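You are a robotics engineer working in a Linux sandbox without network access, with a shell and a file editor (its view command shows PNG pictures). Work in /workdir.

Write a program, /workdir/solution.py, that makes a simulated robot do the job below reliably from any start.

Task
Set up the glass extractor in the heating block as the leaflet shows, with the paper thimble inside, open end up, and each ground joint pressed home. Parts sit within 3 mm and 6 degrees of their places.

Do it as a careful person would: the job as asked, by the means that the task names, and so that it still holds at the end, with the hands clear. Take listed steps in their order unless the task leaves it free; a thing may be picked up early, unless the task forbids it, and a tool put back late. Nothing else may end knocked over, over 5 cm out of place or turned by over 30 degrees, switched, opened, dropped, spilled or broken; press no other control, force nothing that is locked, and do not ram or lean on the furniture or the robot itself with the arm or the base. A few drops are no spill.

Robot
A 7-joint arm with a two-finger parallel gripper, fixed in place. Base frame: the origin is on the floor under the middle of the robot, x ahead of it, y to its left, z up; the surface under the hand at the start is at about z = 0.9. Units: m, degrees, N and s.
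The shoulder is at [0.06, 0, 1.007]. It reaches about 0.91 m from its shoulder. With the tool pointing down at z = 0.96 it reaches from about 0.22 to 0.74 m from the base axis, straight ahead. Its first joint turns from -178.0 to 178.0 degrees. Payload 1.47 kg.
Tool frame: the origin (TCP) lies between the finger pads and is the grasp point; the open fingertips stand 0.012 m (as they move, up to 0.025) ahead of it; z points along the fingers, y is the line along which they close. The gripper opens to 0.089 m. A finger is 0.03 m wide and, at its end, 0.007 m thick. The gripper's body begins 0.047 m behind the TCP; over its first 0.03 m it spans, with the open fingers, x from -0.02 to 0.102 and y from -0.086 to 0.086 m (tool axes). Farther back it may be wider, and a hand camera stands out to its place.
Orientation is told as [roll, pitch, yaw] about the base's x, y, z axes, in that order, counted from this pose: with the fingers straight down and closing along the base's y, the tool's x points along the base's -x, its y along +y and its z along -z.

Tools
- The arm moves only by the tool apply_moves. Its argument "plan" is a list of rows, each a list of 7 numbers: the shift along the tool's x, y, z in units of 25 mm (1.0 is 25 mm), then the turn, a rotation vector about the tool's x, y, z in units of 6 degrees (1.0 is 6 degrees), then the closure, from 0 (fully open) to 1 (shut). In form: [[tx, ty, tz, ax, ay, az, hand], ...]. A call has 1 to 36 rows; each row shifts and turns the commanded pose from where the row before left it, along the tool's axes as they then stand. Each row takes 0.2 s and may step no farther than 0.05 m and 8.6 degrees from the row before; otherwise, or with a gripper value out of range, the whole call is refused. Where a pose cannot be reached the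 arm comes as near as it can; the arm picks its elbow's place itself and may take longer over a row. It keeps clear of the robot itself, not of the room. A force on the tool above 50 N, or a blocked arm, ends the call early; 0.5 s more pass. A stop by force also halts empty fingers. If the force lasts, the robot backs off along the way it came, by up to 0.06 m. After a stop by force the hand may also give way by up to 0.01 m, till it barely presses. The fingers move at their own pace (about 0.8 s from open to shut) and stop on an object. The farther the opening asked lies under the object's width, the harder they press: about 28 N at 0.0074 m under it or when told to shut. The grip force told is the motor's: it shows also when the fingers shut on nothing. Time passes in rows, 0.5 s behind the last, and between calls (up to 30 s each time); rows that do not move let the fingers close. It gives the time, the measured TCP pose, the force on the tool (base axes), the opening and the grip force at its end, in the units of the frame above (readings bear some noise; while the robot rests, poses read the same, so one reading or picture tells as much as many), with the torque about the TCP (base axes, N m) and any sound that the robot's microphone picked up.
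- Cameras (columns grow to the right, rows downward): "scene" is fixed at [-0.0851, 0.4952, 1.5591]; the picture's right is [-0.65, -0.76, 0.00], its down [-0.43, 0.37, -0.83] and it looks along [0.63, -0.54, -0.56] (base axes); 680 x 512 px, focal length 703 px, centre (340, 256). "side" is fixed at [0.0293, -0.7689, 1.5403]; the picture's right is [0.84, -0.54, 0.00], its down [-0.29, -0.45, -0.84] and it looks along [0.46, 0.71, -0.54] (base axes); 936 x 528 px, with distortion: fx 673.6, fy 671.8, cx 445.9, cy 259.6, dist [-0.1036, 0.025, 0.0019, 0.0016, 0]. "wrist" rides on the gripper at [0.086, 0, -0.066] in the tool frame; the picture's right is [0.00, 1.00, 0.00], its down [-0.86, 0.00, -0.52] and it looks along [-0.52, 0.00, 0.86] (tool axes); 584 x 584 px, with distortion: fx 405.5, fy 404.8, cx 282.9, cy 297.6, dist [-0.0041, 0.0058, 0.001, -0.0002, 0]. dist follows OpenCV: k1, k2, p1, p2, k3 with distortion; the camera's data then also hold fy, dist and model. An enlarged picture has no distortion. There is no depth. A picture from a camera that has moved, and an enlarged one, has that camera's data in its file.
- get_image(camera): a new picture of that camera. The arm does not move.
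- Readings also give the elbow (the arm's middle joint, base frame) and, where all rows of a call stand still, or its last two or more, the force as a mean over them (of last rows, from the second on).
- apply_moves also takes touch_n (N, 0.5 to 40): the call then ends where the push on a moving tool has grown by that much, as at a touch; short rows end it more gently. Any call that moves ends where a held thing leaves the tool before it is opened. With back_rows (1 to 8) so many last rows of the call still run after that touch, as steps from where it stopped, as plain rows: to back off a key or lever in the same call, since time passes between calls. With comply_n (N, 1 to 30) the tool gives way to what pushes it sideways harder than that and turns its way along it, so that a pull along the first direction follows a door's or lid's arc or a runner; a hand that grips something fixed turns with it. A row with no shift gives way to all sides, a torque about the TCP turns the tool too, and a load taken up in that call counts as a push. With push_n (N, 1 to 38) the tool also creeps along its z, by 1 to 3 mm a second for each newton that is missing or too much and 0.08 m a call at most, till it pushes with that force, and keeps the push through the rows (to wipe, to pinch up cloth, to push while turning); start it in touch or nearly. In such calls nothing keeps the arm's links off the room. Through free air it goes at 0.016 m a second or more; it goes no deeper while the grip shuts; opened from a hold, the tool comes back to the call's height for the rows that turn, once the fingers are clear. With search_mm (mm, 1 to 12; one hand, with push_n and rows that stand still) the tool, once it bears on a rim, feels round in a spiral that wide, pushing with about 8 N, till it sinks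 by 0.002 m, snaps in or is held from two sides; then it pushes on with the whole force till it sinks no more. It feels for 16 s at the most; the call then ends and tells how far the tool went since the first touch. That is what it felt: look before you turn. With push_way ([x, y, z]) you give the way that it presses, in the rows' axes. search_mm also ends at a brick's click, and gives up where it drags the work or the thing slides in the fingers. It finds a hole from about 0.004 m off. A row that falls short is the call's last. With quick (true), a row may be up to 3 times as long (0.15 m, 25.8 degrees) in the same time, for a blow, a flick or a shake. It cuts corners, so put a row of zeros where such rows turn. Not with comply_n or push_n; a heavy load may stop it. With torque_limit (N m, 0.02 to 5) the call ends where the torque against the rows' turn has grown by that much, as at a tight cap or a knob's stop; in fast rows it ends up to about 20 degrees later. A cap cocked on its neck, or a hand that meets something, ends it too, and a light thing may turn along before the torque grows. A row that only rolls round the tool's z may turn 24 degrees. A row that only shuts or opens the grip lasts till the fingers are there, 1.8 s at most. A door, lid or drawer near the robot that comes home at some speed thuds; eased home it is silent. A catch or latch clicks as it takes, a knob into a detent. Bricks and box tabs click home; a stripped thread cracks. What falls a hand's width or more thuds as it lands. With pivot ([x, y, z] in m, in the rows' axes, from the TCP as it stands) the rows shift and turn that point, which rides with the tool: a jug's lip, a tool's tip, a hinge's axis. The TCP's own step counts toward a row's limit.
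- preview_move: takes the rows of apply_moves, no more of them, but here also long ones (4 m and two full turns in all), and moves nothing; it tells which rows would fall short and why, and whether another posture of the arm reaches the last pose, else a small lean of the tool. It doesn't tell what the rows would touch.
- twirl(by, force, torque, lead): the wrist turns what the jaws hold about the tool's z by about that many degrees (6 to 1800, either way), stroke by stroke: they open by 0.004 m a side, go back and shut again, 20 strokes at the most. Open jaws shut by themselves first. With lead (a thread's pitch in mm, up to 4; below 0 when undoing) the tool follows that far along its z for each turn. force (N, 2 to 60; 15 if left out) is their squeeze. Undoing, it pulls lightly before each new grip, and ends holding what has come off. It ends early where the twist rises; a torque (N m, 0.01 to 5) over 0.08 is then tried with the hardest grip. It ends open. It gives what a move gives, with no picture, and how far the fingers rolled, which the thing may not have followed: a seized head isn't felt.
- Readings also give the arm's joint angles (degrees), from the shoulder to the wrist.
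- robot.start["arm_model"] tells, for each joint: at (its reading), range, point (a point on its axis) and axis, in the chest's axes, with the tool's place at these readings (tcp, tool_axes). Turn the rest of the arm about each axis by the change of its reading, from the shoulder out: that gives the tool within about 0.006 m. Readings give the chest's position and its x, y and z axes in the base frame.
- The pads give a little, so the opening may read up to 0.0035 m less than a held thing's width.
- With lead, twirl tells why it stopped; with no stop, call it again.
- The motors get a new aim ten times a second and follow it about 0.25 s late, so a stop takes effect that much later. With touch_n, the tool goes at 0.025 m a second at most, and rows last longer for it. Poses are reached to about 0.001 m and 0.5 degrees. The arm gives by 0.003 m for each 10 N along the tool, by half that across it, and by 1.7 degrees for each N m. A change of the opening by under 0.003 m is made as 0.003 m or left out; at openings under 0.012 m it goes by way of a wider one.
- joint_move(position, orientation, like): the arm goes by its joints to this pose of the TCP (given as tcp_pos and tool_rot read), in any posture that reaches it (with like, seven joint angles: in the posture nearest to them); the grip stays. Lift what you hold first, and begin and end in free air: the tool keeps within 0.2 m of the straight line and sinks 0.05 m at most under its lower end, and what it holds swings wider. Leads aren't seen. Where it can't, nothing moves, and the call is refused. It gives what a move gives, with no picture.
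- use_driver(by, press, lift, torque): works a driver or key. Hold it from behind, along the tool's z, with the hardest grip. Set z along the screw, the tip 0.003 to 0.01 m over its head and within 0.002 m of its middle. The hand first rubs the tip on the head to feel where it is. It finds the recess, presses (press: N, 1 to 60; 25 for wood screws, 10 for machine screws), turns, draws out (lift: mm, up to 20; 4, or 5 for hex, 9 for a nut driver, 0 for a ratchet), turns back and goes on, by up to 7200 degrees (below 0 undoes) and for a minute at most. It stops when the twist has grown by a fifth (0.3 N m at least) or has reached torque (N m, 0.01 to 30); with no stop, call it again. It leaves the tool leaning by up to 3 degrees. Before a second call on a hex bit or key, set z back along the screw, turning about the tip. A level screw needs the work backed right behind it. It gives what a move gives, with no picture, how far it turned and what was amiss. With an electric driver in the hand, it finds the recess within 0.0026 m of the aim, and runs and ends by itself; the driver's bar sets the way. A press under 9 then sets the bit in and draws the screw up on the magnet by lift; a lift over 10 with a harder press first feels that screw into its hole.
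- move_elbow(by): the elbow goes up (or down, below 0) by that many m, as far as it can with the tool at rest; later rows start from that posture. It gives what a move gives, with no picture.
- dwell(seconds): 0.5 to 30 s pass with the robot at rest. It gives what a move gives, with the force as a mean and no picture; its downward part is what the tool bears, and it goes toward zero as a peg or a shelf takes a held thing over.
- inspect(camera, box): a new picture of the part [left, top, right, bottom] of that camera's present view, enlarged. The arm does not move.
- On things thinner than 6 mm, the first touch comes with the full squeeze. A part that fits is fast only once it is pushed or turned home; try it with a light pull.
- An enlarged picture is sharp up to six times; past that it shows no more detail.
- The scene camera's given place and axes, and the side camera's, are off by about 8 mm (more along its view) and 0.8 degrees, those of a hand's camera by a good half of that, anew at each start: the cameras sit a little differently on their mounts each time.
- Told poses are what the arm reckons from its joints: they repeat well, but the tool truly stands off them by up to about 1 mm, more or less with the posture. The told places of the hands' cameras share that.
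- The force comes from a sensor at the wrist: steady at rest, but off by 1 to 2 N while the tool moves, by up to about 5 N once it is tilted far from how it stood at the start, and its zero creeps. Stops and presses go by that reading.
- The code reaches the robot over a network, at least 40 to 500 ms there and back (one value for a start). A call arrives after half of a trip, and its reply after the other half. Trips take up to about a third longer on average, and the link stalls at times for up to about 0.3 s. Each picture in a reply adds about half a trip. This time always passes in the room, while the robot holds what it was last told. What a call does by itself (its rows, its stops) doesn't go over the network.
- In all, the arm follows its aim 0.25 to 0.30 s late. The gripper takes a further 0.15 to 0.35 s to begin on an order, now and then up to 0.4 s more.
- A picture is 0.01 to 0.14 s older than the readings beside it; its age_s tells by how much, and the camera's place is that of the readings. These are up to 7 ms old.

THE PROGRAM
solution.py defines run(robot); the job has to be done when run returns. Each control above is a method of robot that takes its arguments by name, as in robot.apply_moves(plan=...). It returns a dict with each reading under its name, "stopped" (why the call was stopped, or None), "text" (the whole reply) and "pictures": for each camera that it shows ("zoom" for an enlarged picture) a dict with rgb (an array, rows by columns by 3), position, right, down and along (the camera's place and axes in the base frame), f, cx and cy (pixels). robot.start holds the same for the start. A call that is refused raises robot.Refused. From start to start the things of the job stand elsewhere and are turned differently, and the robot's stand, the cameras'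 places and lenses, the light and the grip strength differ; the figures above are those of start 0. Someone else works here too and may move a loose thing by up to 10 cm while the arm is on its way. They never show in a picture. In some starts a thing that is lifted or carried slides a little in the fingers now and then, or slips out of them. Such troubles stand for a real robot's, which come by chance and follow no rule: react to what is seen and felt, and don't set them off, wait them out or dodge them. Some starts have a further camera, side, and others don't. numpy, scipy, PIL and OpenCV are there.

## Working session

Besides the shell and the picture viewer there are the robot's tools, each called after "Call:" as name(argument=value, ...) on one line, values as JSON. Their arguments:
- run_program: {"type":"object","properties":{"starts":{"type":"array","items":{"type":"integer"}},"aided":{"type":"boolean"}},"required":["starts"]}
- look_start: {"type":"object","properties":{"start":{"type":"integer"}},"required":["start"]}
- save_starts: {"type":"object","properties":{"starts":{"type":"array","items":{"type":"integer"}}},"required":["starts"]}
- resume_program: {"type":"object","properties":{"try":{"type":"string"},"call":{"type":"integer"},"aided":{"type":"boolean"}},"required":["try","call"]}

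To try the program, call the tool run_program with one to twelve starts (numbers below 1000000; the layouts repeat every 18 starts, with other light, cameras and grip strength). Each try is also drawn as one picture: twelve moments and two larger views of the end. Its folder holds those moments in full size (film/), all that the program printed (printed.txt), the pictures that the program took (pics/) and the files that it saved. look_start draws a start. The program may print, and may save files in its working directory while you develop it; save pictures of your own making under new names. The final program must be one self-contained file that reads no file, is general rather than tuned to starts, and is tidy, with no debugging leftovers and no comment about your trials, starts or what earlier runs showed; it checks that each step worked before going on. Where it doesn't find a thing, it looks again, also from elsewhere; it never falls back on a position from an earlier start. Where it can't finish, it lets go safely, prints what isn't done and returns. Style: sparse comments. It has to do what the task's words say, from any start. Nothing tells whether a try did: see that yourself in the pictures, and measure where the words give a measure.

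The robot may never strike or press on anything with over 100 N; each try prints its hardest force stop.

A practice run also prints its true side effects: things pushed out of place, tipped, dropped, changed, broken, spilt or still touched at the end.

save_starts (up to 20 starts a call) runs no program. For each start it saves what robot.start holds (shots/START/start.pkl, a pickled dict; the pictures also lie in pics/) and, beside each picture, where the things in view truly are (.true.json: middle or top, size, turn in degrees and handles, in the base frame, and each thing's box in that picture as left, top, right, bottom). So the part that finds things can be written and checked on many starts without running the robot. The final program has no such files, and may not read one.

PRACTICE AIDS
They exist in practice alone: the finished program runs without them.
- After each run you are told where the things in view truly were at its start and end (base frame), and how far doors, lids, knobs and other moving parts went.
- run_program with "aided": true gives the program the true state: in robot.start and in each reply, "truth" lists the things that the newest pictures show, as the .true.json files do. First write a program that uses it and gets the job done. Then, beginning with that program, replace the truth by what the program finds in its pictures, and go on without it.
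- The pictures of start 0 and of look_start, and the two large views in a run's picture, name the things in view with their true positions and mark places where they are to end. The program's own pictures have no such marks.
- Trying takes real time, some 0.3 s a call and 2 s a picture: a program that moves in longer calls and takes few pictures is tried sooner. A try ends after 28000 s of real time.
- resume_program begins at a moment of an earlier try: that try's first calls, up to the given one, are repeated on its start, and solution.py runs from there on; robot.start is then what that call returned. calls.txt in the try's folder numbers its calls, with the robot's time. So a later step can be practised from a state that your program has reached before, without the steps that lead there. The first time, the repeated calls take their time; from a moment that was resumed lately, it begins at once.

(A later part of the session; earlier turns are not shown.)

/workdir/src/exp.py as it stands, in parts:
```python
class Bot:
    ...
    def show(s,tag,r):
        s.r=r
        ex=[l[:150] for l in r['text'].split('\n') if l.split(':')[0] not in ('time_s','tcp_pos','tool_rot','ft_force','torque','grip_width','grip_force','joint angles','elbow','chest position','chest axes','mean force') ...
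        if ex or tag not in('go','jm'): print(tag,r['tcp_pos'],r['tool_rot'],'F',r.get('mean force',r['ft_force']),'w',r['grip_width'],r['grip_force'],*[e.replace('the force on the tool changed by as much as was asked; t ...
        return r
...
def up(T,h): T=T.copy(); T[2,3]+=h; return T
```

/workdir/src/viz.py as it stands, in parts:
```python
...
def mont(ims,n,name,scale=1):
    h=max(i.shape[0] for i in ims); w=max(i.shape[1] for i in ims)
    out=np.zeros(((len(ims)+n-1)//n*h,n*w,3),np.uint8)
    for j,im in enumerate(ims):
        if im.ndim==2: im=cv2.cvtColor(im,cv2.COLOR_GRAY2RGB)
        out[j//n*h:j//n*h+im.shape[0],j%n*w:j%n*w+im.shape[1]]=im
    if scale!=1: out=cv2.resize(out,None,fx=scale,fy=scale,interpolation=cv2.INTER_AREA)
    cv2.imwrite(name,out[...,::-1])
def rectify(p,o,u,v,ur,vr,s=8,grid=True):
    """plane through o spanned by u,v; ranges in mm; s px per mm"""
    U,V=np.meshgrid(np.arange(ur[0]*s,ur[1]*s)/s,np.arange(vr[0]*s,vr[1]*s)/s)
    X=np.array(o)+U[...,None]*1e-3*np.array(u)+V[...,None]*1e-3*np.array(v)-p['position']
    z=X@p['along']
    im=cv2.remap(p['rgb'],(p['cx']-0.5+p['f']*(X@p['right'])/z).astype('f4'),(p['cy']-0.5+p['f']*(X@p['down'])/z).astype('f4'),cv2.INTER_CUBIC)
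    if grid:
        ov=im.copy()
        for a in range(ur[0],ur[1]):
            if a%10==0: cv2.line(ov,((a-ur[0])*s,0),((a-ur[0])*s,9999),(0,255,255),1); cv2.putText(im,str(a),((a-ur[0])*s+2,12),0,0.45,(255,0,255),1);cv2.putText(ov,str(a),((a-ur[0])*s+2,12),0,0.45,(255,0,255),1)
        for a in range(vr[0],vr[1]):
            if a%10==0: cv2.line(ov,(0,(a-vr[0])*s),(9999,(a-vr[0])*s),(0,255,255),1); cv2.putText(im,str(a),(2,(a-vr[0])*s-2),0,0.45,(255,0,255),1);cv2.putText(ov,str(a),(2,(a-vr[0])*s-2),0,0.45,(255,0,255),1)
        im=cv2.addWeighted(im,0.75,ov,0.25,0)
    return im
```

View /workdir/tmp/a.png

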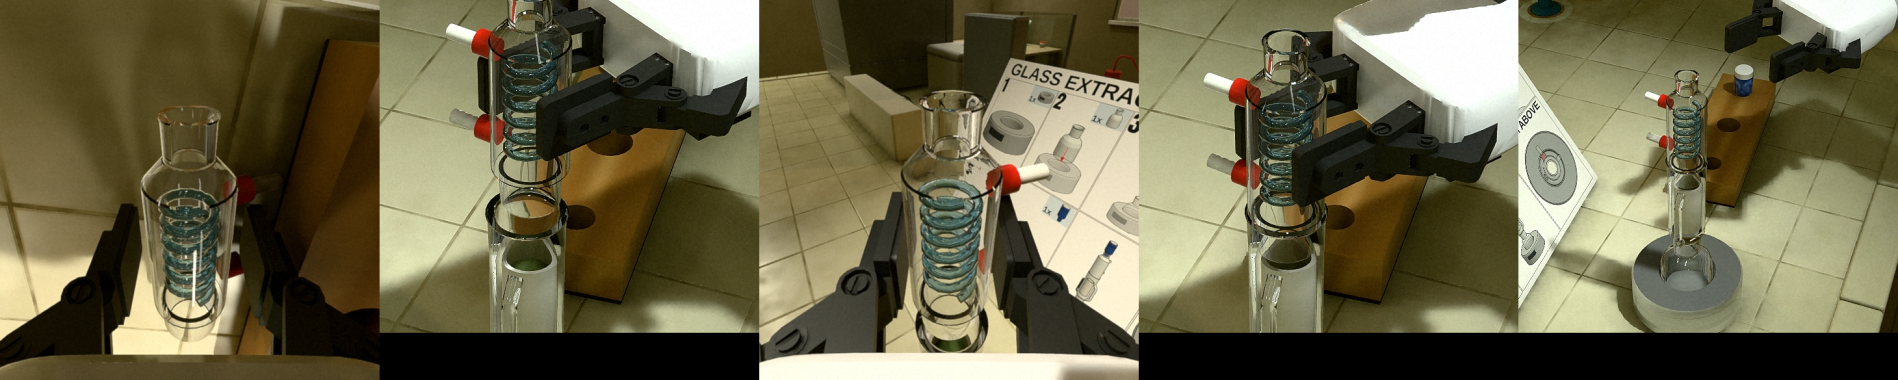

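```bash
cd /workdir
cat > src/a_geo.py <<'E'
"""Builds the glass extractor in the heating block, as the leaflet shows.

Things are found by fitting edge models to pictures of the hand camera. A part that lies is stood up
first, then gripped anew so that it goes onto the stack with the turn that the leaflet gives it.
"""
import cv2
import numpy as np
from scipy.spatial import ConvexHull
from scipy.spatial.transform import Rotation

MM = 0.001
UP = np.array([0.0, 0.0, 1.0])
TOOL_DOWN = np.diag([-1.0, 1.0, -1.0])
RANDOM = np.random.default_rng(0)


class Trouble(Exception):
    """A step went wrong; the job is taken up again after a new look."""


def unit(v):
    v = np.asarray(v, float)
    return v / np.maximum(np.linalg.norm(v, axis=-1, keepdims=True), 1e-12)


def heading(angle):
    return np.stack([np.cos(angle), np.sin(angle), np.zeros_like(angle)], -1)


def azimuth(v):
    return np.arctan2(v[..., 1], v[..., 0])


def wrap(angle):
    return (angle + np.pi) % (2 * np.pi) - np.pi


def circle(count):
    return np.arange(count) * 2 * np.pi / count


def grid(*axes):
    return [a.ravel() for a in np.meshgrid(*axes, indexing='ij')]


def frame(origin, z=UP, x=(1.0, 0.0, 0.0)):
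    origin, z, x = np.broadcast_arrays(origin, unit(z), x)
    y = unit(np.cross(z, x))
    T = np.zeros(z.shape[:-1] + (4, 4))
    T[..., :3, :] = np.stack([np.cross(y, z), y, z, origin], -1)
    T[..., 3, 3] = 1
    return T


def shifted(T, by):
    T, by = np.broadcast_arrays(T, np.asarray(by, float)[..., None, [0, 1, 2, 0]])
    T = T.copy()
    T[..., :3, 3] += by[..., 0, :3]
    return T


def twisted(T, twist, pivot):
    """Shifts by twist[:3] and turns by twist[3:] about the pivot."""
    turn = Rotation.from_rotvec(twist[..., 3:]).as_matrix()
    out = np.broadcast_to(T, turn.shape[:-2] + (4, 4)).copy()
    out[..., :3, 3] -= pivot
    out[..., :3, :] = turn @ out[..., :3, :]
    out[..., :3, 3] += pivot + twist[..., :3]
    return out


def placed(T, points):
    return points @ np.swapaxes(T[..., :3, :3], -1, -2) + T[..., None, :3, 3]


def local(T, points):
    return (points - T[:3, 3]) @ T[:3, :3]


def turn_between(A, B):
    return Rotation.from_matrix(np.swapaxes(A[..., :3, :3], -1, -2) @ B[..., :3, :3]).as_rotvec()


def tool_pose(reading):
    T = frame(reading['tcp_pos'])
    T[:3, :3] = Rotation.from_euler('xyz', reading['tool_rot'], degrees=True).as_matrix() @ TOOL_DOWN
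    return T


def freedom(shifts=(), turns=()):
    """Rows of twists; each is one standard deviation of a way in which a thing may be off."""
    return np.array([[*v, 0, 0, 0] for v in shifts] + [[0, 0, 0, *v] for v in turns], float)


E
cat > src/b_parts.py <<'E'
class Shape:
    """What is seen of a thing: sharp edges, round walls with an outline, and coloured spots. Given in mm."""

    def __init__(self, name, middle, glass=False):
        self.name, self.glass = name, glass
        self.middle = np.array([[0, 0, middle * MM]])
        self.edges = np.zeros((0, 13))
        self.walls = np.zeros((0, 11))
        self.spots = []

    def edge(self, points, tangents, face_a, face_b, weight):
        rows = np.hstack(np.broadcast_arrays(points * MM, tangents, face_a, face_b))
        self.edges = np.vstack([self.edges, np.c_[rows, np.full(len(rows), weight)]])

    def line(self, a, b, face_a, face_b, step=12, weight=1.0):
        a, b = np.array(a, float), np.array(b, float)
        count = max(2, round(np.linalg.norm(b - a) / step))
        self.edge(a + np.outer((np.arange(count) + 0.5) / count, b - a), unit(b - a), face_a, face_b, weight)

    def arc(self, radius, height, face_a, face_b, weight=1.0, angles=None, x=0):
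        angles = circle(round(8 + radius * 0.7)) if angles is None else angles
        out = heading(angles)
        self.edge(out * radius + [x, 0, height], np.cross(UP, out), out * face_a[0] + UP * face_a[1],
                  out * face_b[0] + UP * face_b[1], weight)

    def wall(self, a, b, radius_a, radius_b, hidden_within=0):
        a, b = np.array(a, float), np.array(b, float)
        length = np.linalg.norm(b - a)
        count = max(1, round(length / 6))
        for t, side in zip(*grid((np.arange(count) + 0.5) / count, [-1, 1])):
            self.walls = np.vstack([self.walls, [*(a + t * (b - a)) * MM, *unit(b - a), (radius_a + t * (radius_b - radius_a)) * MM,
                                                 (radius_b - radius_a) / length, side, hidden_within * MM, 1]])

    def lathe(self, profile):
        """Profile of (radius, height, weight of the edge there), from the foot up."""
        corners = np.array([(0, profile[0][1], 0), *profile, (0, profile[-1][1], 0)], float)
        steps = np.diff(corners[:, :2], axis=0)
        faces = unit(np.c_[steps[:, 1], -steps[:, 0]])
        for i, (radius, height, weight) in enumerate(profile):
            if weight:
                self.arc(radius, height, faces[i], faces[i + 1], weight)
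            if steps[i + 1, 1] > 2.5:
                self.wall((0, 0, height), (0, 0, corners[i + 2, 1]), radius, corners[i + 2, 0])

    def spot(self, colour, points, weight):
        self.spots.append((colour, np.array(points, float) * MM, weight))

    def outline(self, eye, every=1):
        """Points, tangents and weights as seen from each eye, all in the thing's own frame."""
        eye = eye[:, None].astype(np.float32)
        edges, walls = self.edges[::every].astype(np.float32), self.walls[::every].astype(np.float32)
        sight = eye - edges[:, :3]
        facing = np.maximum(np.einsum('nmk,mk->nm', sight, edges[:, 6:9]), np.einsum('nmk,mk->nm', sight, edges[:, 9:12])) > 0
        edge_weight = edges[:, 12] * np.where(facing, np.float32(1), np.float32(0.4 * self.glass))

        centre, axis, (radius, slope, side, hidden, weight) = walls[:, :3], walls[:, 3:6], walls[:, 6:].T
        sight = eye - centre
        along = np.einsum('nmk,mk->nm', sight, axis)
        across = sight - along[..., None] * axis
        reach = np.sqrt(np.einsum('nmk,nmk->nm', across, across)) + 1e-9
        cos = (radius + slope * along) / reach
        sin = side * np.sqrt(np.maximum(1 - cos ** 2, 0))
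        out = (cos / reach)[..., None] * across + (sin / reach)[..., None] * np.cross(axis, across)
        points = centre + radius[:, None] * out
        off_axis = np.abs(points[..., 0] * eye[..., 1] - points[..., 1] * eye[..., 0]) / (
            np.hypot(eye[..., 0] - points[..., 0], eye[..., 1] - points[..., 1]) + 1e-9)
        wall_weight = weight * ((np.abs(cos) < 0.95) & (off_axis >= hidden))
        shape = (len(eye), len(edges), 3)
        return (np.concatenate([np.broadcast_to(edges[:, :3], shape), points], 1),
                np.concatenate([np.broadcast_to(edges[:, 3:6], shape), axis + slope[:, None] * out], 1),
                np.concatenate([edge_weight, wall_weight], 1))


class Part(Shape):
    """A round part whose z runs from its foot to its top, with rods (a, b, radius) standing out from it."""

    def __init__(self, name, profile, glass=False, rods=()):
        super().__init__(name, profile[-1][1] / 2, glass)
        self.lathe(profile)
        self.radii, self.heights = np.array(profile, float)[:, :2].T * MM
        self.length, self.radius = self.heights[-1], self.radii.max()
        self.rods = [(np.array(a) * MM, np.array(b) * MM, radius * MM) for a, b, radius in rods]
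        for a, b, radius in rods:
            self.wall(a, b, radius, radius, hidden_within=self.radius / MM + 1)
        heights = np.linspace(0, self.length, 13)
        skin = [heading(circle(10)) * np.interp(h, self.heights, self.radii) + UP * h for h in heights]
        self.skin = np.vstack(skin + [np.linspace(a, b, 4) + radius * way for a, b, radius in self.rods
                                      for way in np.vstack([np.eye(3), -np.eye(3)])])

    def rod_distance(self, points):
        nearest = np.full(points.shape[:-1], 1.0)
        for a, b, radius in self.rods:
            t = np.clip((points - a) @ (b - a) / ((b - a) @ (b - a)), 0, 1)
            nearest = np.minimum(nearest, np.linalg.norm(points - a - t[..., None] * (b - a), axis=-1) - radius)
        return nearest

    def distance(self, points):
        height = points[..., 2]
        side = np.hypot(points[..., 0], points[..., 1]) - np.interp(height, self.heights, self.radii)
        return np.minimum(corner_distance(side, np.maximum(-height, height - self.length)), self.rod_distance(points))


def corner_distance(*gaps):
    return np.sqrt(sum(np.maximum(g, 0) ** 2 for g in gaps)) + np.minimum(np.max(gaps, 0), 0)


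class Holder(Shape):
    HALF = np.array([120, 40, 18]) * MM

    def __init__(self):
        super().__init__('holder', 18)
        self.radius = 0.127
        corners = [(-120, -40), (120, -40), (120, 40), (-120, 40)]
        for a, b in zip(corners, corners[1:] + corners[:1]):
            out = np.cross(unit([b[0] - a[0], b[1] - a[1], 0]), UP)
            self.line((*a, 36), (*b, 36), UP, out)
        self.arc(12.7, 36, (0, 1), (0, 1), x=-85)
        self.arc(16, 36, (0, 1), (0, 1))
        self.spot('wood', [(x, y, 36) for x, y in zip(*grid([-108, -45, 45, 108], [-28, 28]))], 0.5)
        self.skin = np.array([(*c, z) for c in corners for z in (0, 36)]) * MM

    def distance(self, points):
        return corner_distance(*np.moveaxis(np.abs(points - self.middle[0]) - self.HALF, -1, 0))


class Leaflet(Shape):
    """A card that leans back towards its +y, with two rows of four panels."""
    FOOT, TOP, HALF_WIDTH = np.array([0, -94.0, 1.0]), np.array([0, 59.0, 265.0]), 210

    def __init__(self):
        super().__init__('leaflet', 130)
        self.radius = 0.26
        self.face = np.cross([1, 0, 0], unit(self.TOP - self.FOOT))
        for x, low, high in [(-210, 0, 1), (210, 0, 1)] + [(x, 0.02, 0.88) for x in (-102, 0, 102)]:
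            self.line(self.at(x, low), self.at(x, high), self.face, self.face, step=20)
        for level in (0, 0.45, 0.88, 1):
            self.line(self.at(-210, level), self.at(210, level), self.face, self.face, step=20)
        self.spot('paper', [self.at(x, level) for x, level in zip(*grid([-190, -120, -80, -15, 20, 90, 125, 195], [0.06, 0.5, 0.72]))], 0.5)
        self.skin = np.array([self.at(x, level) for x, level in zip(*grid([-210, 210], [0, 1]))]) * MM

    def at(self, x, level):
        return self.FOOT + level * (self.TOP - self.FOOT) + [x, 0, 0]

    def distance(self, points):
        return corner_distance(np.abs(points[..., 0]) - self.HALF_WIDTH * MM, (points - self.FOOT * MM) @ self.face,
                               points[..., 2] - self.TOP[2] * MM) - 0.006


HOLDER, LEAFLET = Holder(), Leaflet()

BLOCK = Part('heating block', [(60, 0, 0), (60, 44, 0), (58, 46, 1), (31, 46, 1)])
BLOCK.spot('metal', heading(circle(8)) * 45 + UP * 46, 0.3)

FLASK = Part('flask', [(25.5, 0, 0.6), (28, 3, 0), (28, 38, 0.5), (23.7, 52, 0), (13.7, 63, 0.3), (14.5, 83, 0),
                       (15.5, 85, 1.5), (12.3, 85, 1)], glass=True)

THIMBLE = Part('thimble', [(11.5, 0, 0), (13.5, 4, 0), (13.5, 60, 1), (11.3, 60, 1)])

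BODY = Part('extractor body', [(8.3, 0, 0.3), (10.7, 2.5, 0), (11.7, 22, 0), (15, 22, 0.5), (18.5, 27, 0), (19.2, 118, 0),
                               (20.4, 120, 1)], glass=True,
            rods=[((18, 0, 27), (31, 0, 38), 3.7), ((31, 0, 38), (31, 0, 83), 3.7), ((31, 0, 83), (19, 0, 92), 3.7),
                  ((-24.5, -3, 31), (-24.5, -3, 82), 2), ((-24.5, 3, 40), (-24.5, 3, 82), 2)])

CONDENSER = Part('condenser', [(12.2, 0, 0.4), (13.8, 2.5, 0), (14.7, 22, 0), (18.9, 22, 0.5), (18.9, 92.5, 0.5), (9.5, 102, 0),
                               (10, 117.5, 0), (10.8, 119, 1)], glass=True,
                 rods=[((0, a, s), (0, b, s), r) for s in (35.5, 81) for a, b, r in ((19, 31, 6), (31, 44, 3.5))])
CONDENSER.spot('teal', [(0, 0, s) for s in np.linspace(33, 83, 8)], 0.4)
CONDENSER.spot('red', [(0, 25, 35.5), (0, 25, 81)], 0.4)

TUBE = Part('drying tube', [(6.3, 0, 0), (7.2, 15, 0), (12, 16, 0), (13, 19, 0), (13, 43, 0.7), (13, 53, 0.3), (11, 55, 1)])
TUBE.spot('blue', [(0, 0, s) for s in (22, 28, 34)], 0.4)


E
cat > src/c_vision.py <<'E'
class View:
    """A picture with its camera; doubt is how far (m) the camera may truly be from where it is thought."""

    def __init__(self, picture, mount_error=np.eye(4), doubt=0.0004):
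        self.rgb = picture['rgb']
        self.told = frame(picture['position'], picture['along'], picture['right'])
        self.camera = self.told @ mount_error
        self.f, self.centre, self.doubt = picture['f'], np.array([picture['cx'], picture['cy']]) - 0.5, doubt
        self.size = np.array(self.rgb.shape[1::-1])
        self.covered = np.zeros(self.rgb.shape[:2], np.uint8)
        self.smooth = cv2.GaussianBlur(self.rgb.astype(np.float32), (0, 0), 0.8)
        self.gx, self.gy = (cv2.Sobel(self.smooth, -1, *d, scale=0.125) for d in ((1, 0), (0, 1)))
        self.noise = max(float(np.median(np.abs(self.gx))) * 1.5, 0.25)
        self.cache = {}

    def project(self, points):
        p = local(self.camera, points)
        return self.f * p[..., :2] / np.maximum(p[..., 2:], 0.02) + self.centre

    def scale(self, point):
        return self.f / max(local(self.camera, point)[2], 0.05)

    def shows(self, points):
        u, v = np.round(self.project(points)).astype(int).T
        inside = (u >= 0) & (v >= 0) & (u < self.size[0]) & (v < self.size[1])
        return inside & (self.covered[np.clip(v, 0, self.size[1] - 1), np.clip(u, 0, self.size[0] - 1)] == 0)

    def cover(self, points):
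        """Leaves the part of the picture that these points span out of account."""
        points = points[local(self.camera, points)[:, 2] > 0.02]
        if len(points) > 2:
            cv2.fillConvexPoly(self.covered, cv2.convexHull(np.clip(self.project(points), -9999, 9999).astype(np.int32)), 1)
            self.cache.clear()

    def colour(self, name):
        logs = np.log(self.smooth + 12)
        usual = np.median(logs[::4, ::4][self.covered[::4, ::4] == 0], 0)
        r, g, b = np.moveaxis(logs - usual, -1, 0)
        strength = {'wood': lambda: np.minimum(r - g - 0.1, r - b - 0.1) / 0.15, 'red': lambda: (r - g - 0.6) / 0.3,
                    'teal': lambda: np.minimum(g - r - 0.05, b - r - 0.15) / 0.1, 'blue': lambda: (b - r - 0.5) / 0.3,
                    'metal': lambda: (b - r - 0.05) / 0.15, 'paper': lambda: np.minimum(b - r + 0.05, b + 0.1) / 0.15}[name]()
        return np.clip(strength, 0, 1)

    def field(self, kind, blur):
        """Edge directions (as doubled angles) or a colour, spread over so many pixels, with a border of zeros."""
        blur = 1.4 ** round(np.log(max(blur, 0.7)) / np.log(1.4))
        if (kind, blur) not in self.cache:
            if kind == 'edges':
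                xx, yy, xy = (cv2.GaussianBlur((a * b).mean(2), (0, 0), 1.3) for a, b in
                              ((self.gx, self.gx), (self.gy, self.gy), (self.gx, self.gy)))
                way = np.dstack([xx - yy, 2 * xy]) / (xx + yy + 6 * self.noise ** 2)[..., None] * (self.covered == 0)[..., None]
                size = np.linalg.norm(way, axis=2, keepdims=True)
                spread = cv2.GaussianBlur(np.dstack([way * size, size ** 2]), (0, 0), blur)
                out = spread[..., :2] / (spread[..., 2:] + 0.12)
            else:
                out = np.minimum(cv2.GaussianBlur(self.colour(kind) * (self.covered == 0), (0, 0), blur + 1) * 1.5, 1)[..., None]
            out = np.dstack([out, self.covered == 0]).astype(np.float32)
            self.cache[kind, blur] = np.pad(out, ((1, 1), (1, 1), (0, 0)))
        return self.cache[kind, blur]

    def pick(self, field, p):
        depth = np.maximum(p[..., 2], 0.02)
        u, v = (np.clip(p[..., k] / depth * self.f + (self.centre[k] + 1.5), 0, self.size[k] + 1).astype(np.int32) for k in (0, 1))
        return field.reshape(-1, field.shape[2]).take(v * field.shape[1] + u, 0)

    def evidence(self, shape, poses, tolerance, every=1):
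        """How well the picture bears out each pose (about -0.2 to 0.8), and the share of the thing in sight."""
        blur = tolerance * self.scale(np.median(poses[:, :3, 3], 0))
        seen_from = (np.linalg.inv(self.camera) @ poses).astype(np.float32)
        eye = -np.einsum('nji,nj->ni', seen_from[:, :3, :3], seen_from[:, :3, 3])
        points, tangents, weight = shape.outline(eye, every)
        p, t = placed(seen_from, points), tangents @ seen_from[:, :3, :3].transpose(0, 2, 1)
        du, dv = (t[..., k] * p[..., 2] - t[..., 2] * p[..., k] for k in (0, 1))
        found = self.pick(self.field('edges', blur), p)
        match = ((dv * dv - du * du) * found[..., 0] - 2 * du * dv * found[..., 1]) / (du * du + dv * dv + 1e-14)
        whole = (shape.edges[:, 12].sum() * (0.8 if shape.glass else 1) + (shape.walls[:, 9] == 0).sum()) / every
        score = (weight * (match - 0.2) * found[..., 2]).sum(1) / whole
        for colour, spots, share in shape.spots:
            tint = self.pick(self.field(colour, blur), placed(seen_from, spots.astype(np.float32)))
            score += share * ((tint[..., 0] - 0.3) * tint[..., 1]).mean(1)
        return score, (weight * found[..., 2]).sum(1) / (weight.sum(1) + 1e-9)

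    def offsets(self, shape, T, width):
        """Outline points, the way in which each can be measured, how far off the edge lies there, and how surely."""
        points, tangents, weight = (a[0] for a in shape.outline(local(T, self.camera[None, :3, 3])))
        points, tangents = placed(T, points), tangents @ T[:3, :3].T
        keep = (weight > 0) & self.shows(points)
        if keep.sum() < 4:
            return np.zeros((0, 3)), np.zeros((0, 3)), np.zeros(0), np.zeros(0)
        points, tangents, weight = points[keep], tangents[keep], weight[keep]
        scale = self.scale(points.mean(0))
        at = self.project(points)
        along = unit(self.project(points + 1e-4 * tangents) - at)
        across = along[:, ::-1] * [-1, 1]
        sigma = max(width * scale, 1.0)
        steps = np.linspace(-2.5, 2.5, 2 * int(2.5 * sigma + 3) + 1) * sigma
        strip = np.linspace(-1, 1, 5) * np.clip(0.0015 * scale, 2, 7)
        where = at[:, None, None] + steps[:, None, None] * across[:, None, None] + strip[:, None] * along[:, None, None]
        where = where.reshape(len(at), -1, 2).astype(np.float32)
        gx, gy = (cv2.remap(g, where, None, cv2.INTER_LINEAR).reshape(len(at), len(steps), 5, 3).mean(2) for g in (self.gx, self.gy))
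        over, beside = (((gx * d[:, :1, None] + gy * d[:, 1:, None]) ** 2).mean(2) for d in (across, along))
        power = np.maximum(over - 3 * beside, 0)
        strength = power / (power + 3 * self.noise ** 2 + 0.25 * power.max(1, keepdims=True))
        pull = strength ** 2 * np.exp(-0.5 * (steps / sigma) ** 2)
        total = pull.sum(1) * (steps[1] - steps[0])
        offset = pull @ steps / (pull.sum(1) + 1e-9)
        gradient = np.stack([((self.project(points + 1e-4 * e) - at) * across).sum(1) for e in np.eye(3)], 1) / 1e-4
        return points, gradient / scale, offset / scale, weight * total / (total + 0.25)


def support(shape, poses, views, tolerance, every=1):
    """Mean evidence over the views that show the thing."""
    out = []
    for batch in np.array_split(poses, len(poses) // 1500 + 1):
        score, seen = np.sum([view.evidence(shape, batch, tolerance, every) for view in views], 0)
        out.append(score / np.maximum(seen, 0.85) ** 0.8 * len(views) ** -0.2)
    return np.concatenate(out)


def middle(shape, T):
    return placed(T, shape.middle)[..., 0, :]


def best_apart(shape, poses, scores, count, apart):
    marks = np.c_[middle(shape, poses), 0.03 * poses[:, :3, 2], 0.015 * poses[:, :3, 0] * bool(getattr(shape, 'rods', True))]
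    order, chosen = np.argsort(-scores)[:count * 60], []
    while len(order) and len(chosen) < count:
        chosen.append(order[0])
        order = order[np.linalg.norm(marks[order] - marks[order[0]], axis=1) > apart]
    return poses[chosen], scores[chosen]


def climb(shape, poses, views, ways, tolerances, tries=60):
    """Random hill climbing from each pose; ways(T) gives the twists to try for a tolerance of 1 mm."""
    for tolerance in tolerances:
        twists = np.array([RANDOM.normal(size=(tries, len(w))) @ w for w in map(ways, poses)]) * tolerance / MM
        twists *= np.r_[0, RANDOM.uniform(0.2, 1.2, tries - 1)][:, None]
        trials = twisted(np.repeat(poses, tries, 0), twists.reshape(-1, 6), np.repeat(middle(shape, poses), tries, 0))
        scores = support(shape, trials, views, tolerance).reshape(-1, tries)
        poses = trials.reshape(-1, tries, 4, 4)[np.arange(len(poses)), scores.argmax(1)]
    return poses, scores.max(1)


def fit(things, views, widths=(2, 1.4, 1, 0.7, 0.5, 0.5), mount=None):
    """Least squares on the edges of (shape, pose, freedom) triples.

    With mount, the hand camera's mounting error and a common height of the things are fitted too.
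    """
    ends = np.cumsum([0] + [len(ways) for _, _, ways in things])
    common = ends[-1] + 3 * len(views)
    x = np.zeros(common + 7)
    mount_doubt, height_doubt = np.array([0.005] * 3 + [0.01] * 3), 0.002
    cameras = [view.camera for view in views]

    def poses():
        return [shifted(twisted(T, x[a:b] @ ways, middle(shape, T)), UP * x[-1] * height_doubt)
                for (shape, T, ways), a, b in zip(things, ends, ends[1:])]

    def correction():
        return twisted(np.eye(4), x[common:-1] * mount_doubt, 0)

    for width in np.repeat(widths, 2) * MM:
        normal, right = np.eye(len(x)), -x
        for k, view in enumerate(views):
            own = slice(ends[-1] + 3 * k, ends[-1] + 3 * k + 3)
            view.camera = shifted(cameras[k] @ correction(), x[own] * view.doubt)
            for (shape, _, ways), T, a, b in zip(things, poses(), ends, ends[1:]):
                points, way, offset, weight = view.offsets(shape, T, width)
                rows = np.zeros((len(points), len(x)))
                rows[:, a:b] = np.c_[way, np.cross(points - middle(shape, T), way)] @ ways.T
                rows[:, own] = -way * view.doubt
                if mount is not None:
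                    seen = way @ view.camera[:3, :3]
                    rows[:, common:-1] = -np.c_[seen, np.cross(local(view.camera, points), seen)] * mount_doubt
                    rows[:, -1] = way[:, 2] * height_doubt
                weight = weight / (1 + (offset / width) ** 2) / (width + 0.0003) ** 2
                normal, right = normal + rows.T @ (rows * weight[:, None]), right + rows.T @ (weight * offset)
        x = x + np.linalg.solve(normal, right)
    scores = [support(shape, T[None], views, 0.5 * MM)[0] for (shape, _, _), T in zip(things, poses())]
    for view, camera in zip(views, cameras):
        view.camera = camera @ correction()
    return poses(), scores, None if mount is None else mount @ correction()


E
cat > src/dbg.py <<'E'
import sys,pickle,time
sys.path.insert(0,'/workdir/src')
from viz import *
def draw(view,items,col=(0,255,0)):
    im=view.rgb.copy()
    im[view.covered>0]=im[view.covered>0]//2+np.array([0,0,60],np.uint8)
    for shape,T in items:
        p,t,w=(a[0] for a in shape.outline(local(T,view.camera[None,:3,3])))
        p=placed(T,p); t=t@T[:3,:3].T
        a=view.project(p); d=unit(view.project(p+t*1e-4)-a)*3
        for i in np.where(w>0)[0]:
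            if np.abs(a[i]).max()<3000: cv2.line(im,tuple(((a[i]-d[i])*16).astype(int)),tuple(((a[i]+d[i])*16).astype(int)),col,1,cv2.LINE_AA,4)
    return im
def tell(shape,T):
    z=T[:3,2]; tilt=np.degrees(np.arccos(np.clip(z[2],-1,1)))
    return '%s mid %s tilt %.1f top-az %.1f x-az %.1f x-up %.1f y-up %.1f'%(shape.name,middle(shape,T).round(4),tilt,np.degrees(azimuth(z)),np.degrees(azimuth(T[:3,0])),np.degrees(np.arcsin(T[2,0])),np.degrees(np.arcsin(T[2,1])))
E
cat > tmp/t1.py <<'E'
for f in ['a_geo','b_parts','c_vision','dbg']: exec(open(f'/workdir/src/{f}.py').read())
L=pickle.load(open('runs/004_start0/log.pkl','rb'))
def V(tag): return [View(l[2]) for l in L if l[0]==tag]
d=lambda a: heading(np.radians(a))
xy=freedom([(0.01,0,0),(0,0.01,0)]); xyt=freedom([(0.01,0,0),(0,0.01,0)],[(0,0,0.05)])
six=freedom(np.eye(3)*0.005,np.eye(3)*0.1)
tags=['holder','block','flask','thimble','tube','cond','body']
vs={t:V(t) for t in tags}
things=[(HOLDER,frame([0.536,-0.297,0.9],UP,d(-101)),xyt),(BLOCK,frame([0.53,-0.064,0.9]),xy),(FLASK,frame([0.454,0.128,0.9]),xy),(THIMBLE,frame([0.341,0.145,0.9]),xy),(TUBE,frame([0.521,-0.375,0.921]),xy),
 (CONDENSER,frame(np.array([0.3929,-0.081,0.919])-0.0595*d(105),d(105),UP*0.93+0.36*d(15)),six),(BODY,frame(np.array([0.6266,-0.3376,0.919])-0.06*d(24),d(24),d(114)-0.27*UP),six)]
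allv=sum(vs.values(),[])
t=time.time()
P,S,M=fit(things,allv,(4,3,2,1.4,1,0.7,0.5,0.5),mount=np.eye(4))
print(time.time()-t,M[:3,3]*1000,np.degrees(Rotation.from_matrix(M[:3,:3]).as_rotvec()))
ims=[]
for (s,_,_),T,tag in zip(things,P,tags):
    print(tell(s,T),[round(float(support(s,T[None],[v],0.0005)[0]),2) for v in vs[tag]])
    ims+=[draw(v,[(s,T)]) for v in (vs[tag][0],vs[tag][-1])[:1 if tag in('holder','block') else 2]]
mont(ims,4,'tmp/a.png',0.85)
E
python3 tmp/t1.py
```

```text
5.895796775817871 [-0.11491127  1.81167977 -3.81372692] [ 0.21686498 -0.01352289 -0.22018604]
holder mid [ 0.5364 -0.2961  0.9179] tilt 0.0 top-az 0.0 x-az -101.0 x-up 0.0 y-up 0.0 [0.7]
heating block mid [ 0.5312 -0.0632  0.9229] tilt 0.0 top-az 0.0 x-az 0.0 x-up 0.0 y-up 0.0 [0.52, 0.58]
flask mid [0.4541 0.129  0.9424] tilt 0.0 top-az 0.0 x-az 0.0 x-up 0.0 y-up 0.0 [0.49, 0.47, 0.49, 0.51]
thimble mid [0.341  0.1455 0.9299] tilt 0.0 top-az 0.0 x-az 0.0 x-up 0.0 y-up 0.0 [0.4, 0.57, 0.54]
drying tube mid [ 0.5214 -0.3748  0.9484] tilt 0.0 top-az 0.0 x-az 0.0 x-up 0.0 y-up 0.0 [0.6, 0.65]
condenser mid [ 0.3934 -0.0804  0.919 ] tilt 90.0 top-az 104.9 x-az 14.8 x-up 75.2 y-up -14.8 [0.93, 0.79, 0.84, 0.53]
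extractor body mid [ 0.6277 -0.3368  0.9182] tilt 89.1 top-az 24.2 x-az 114.1 x-up -2.3 y-up 87.5 [0.65, 0.73]
```

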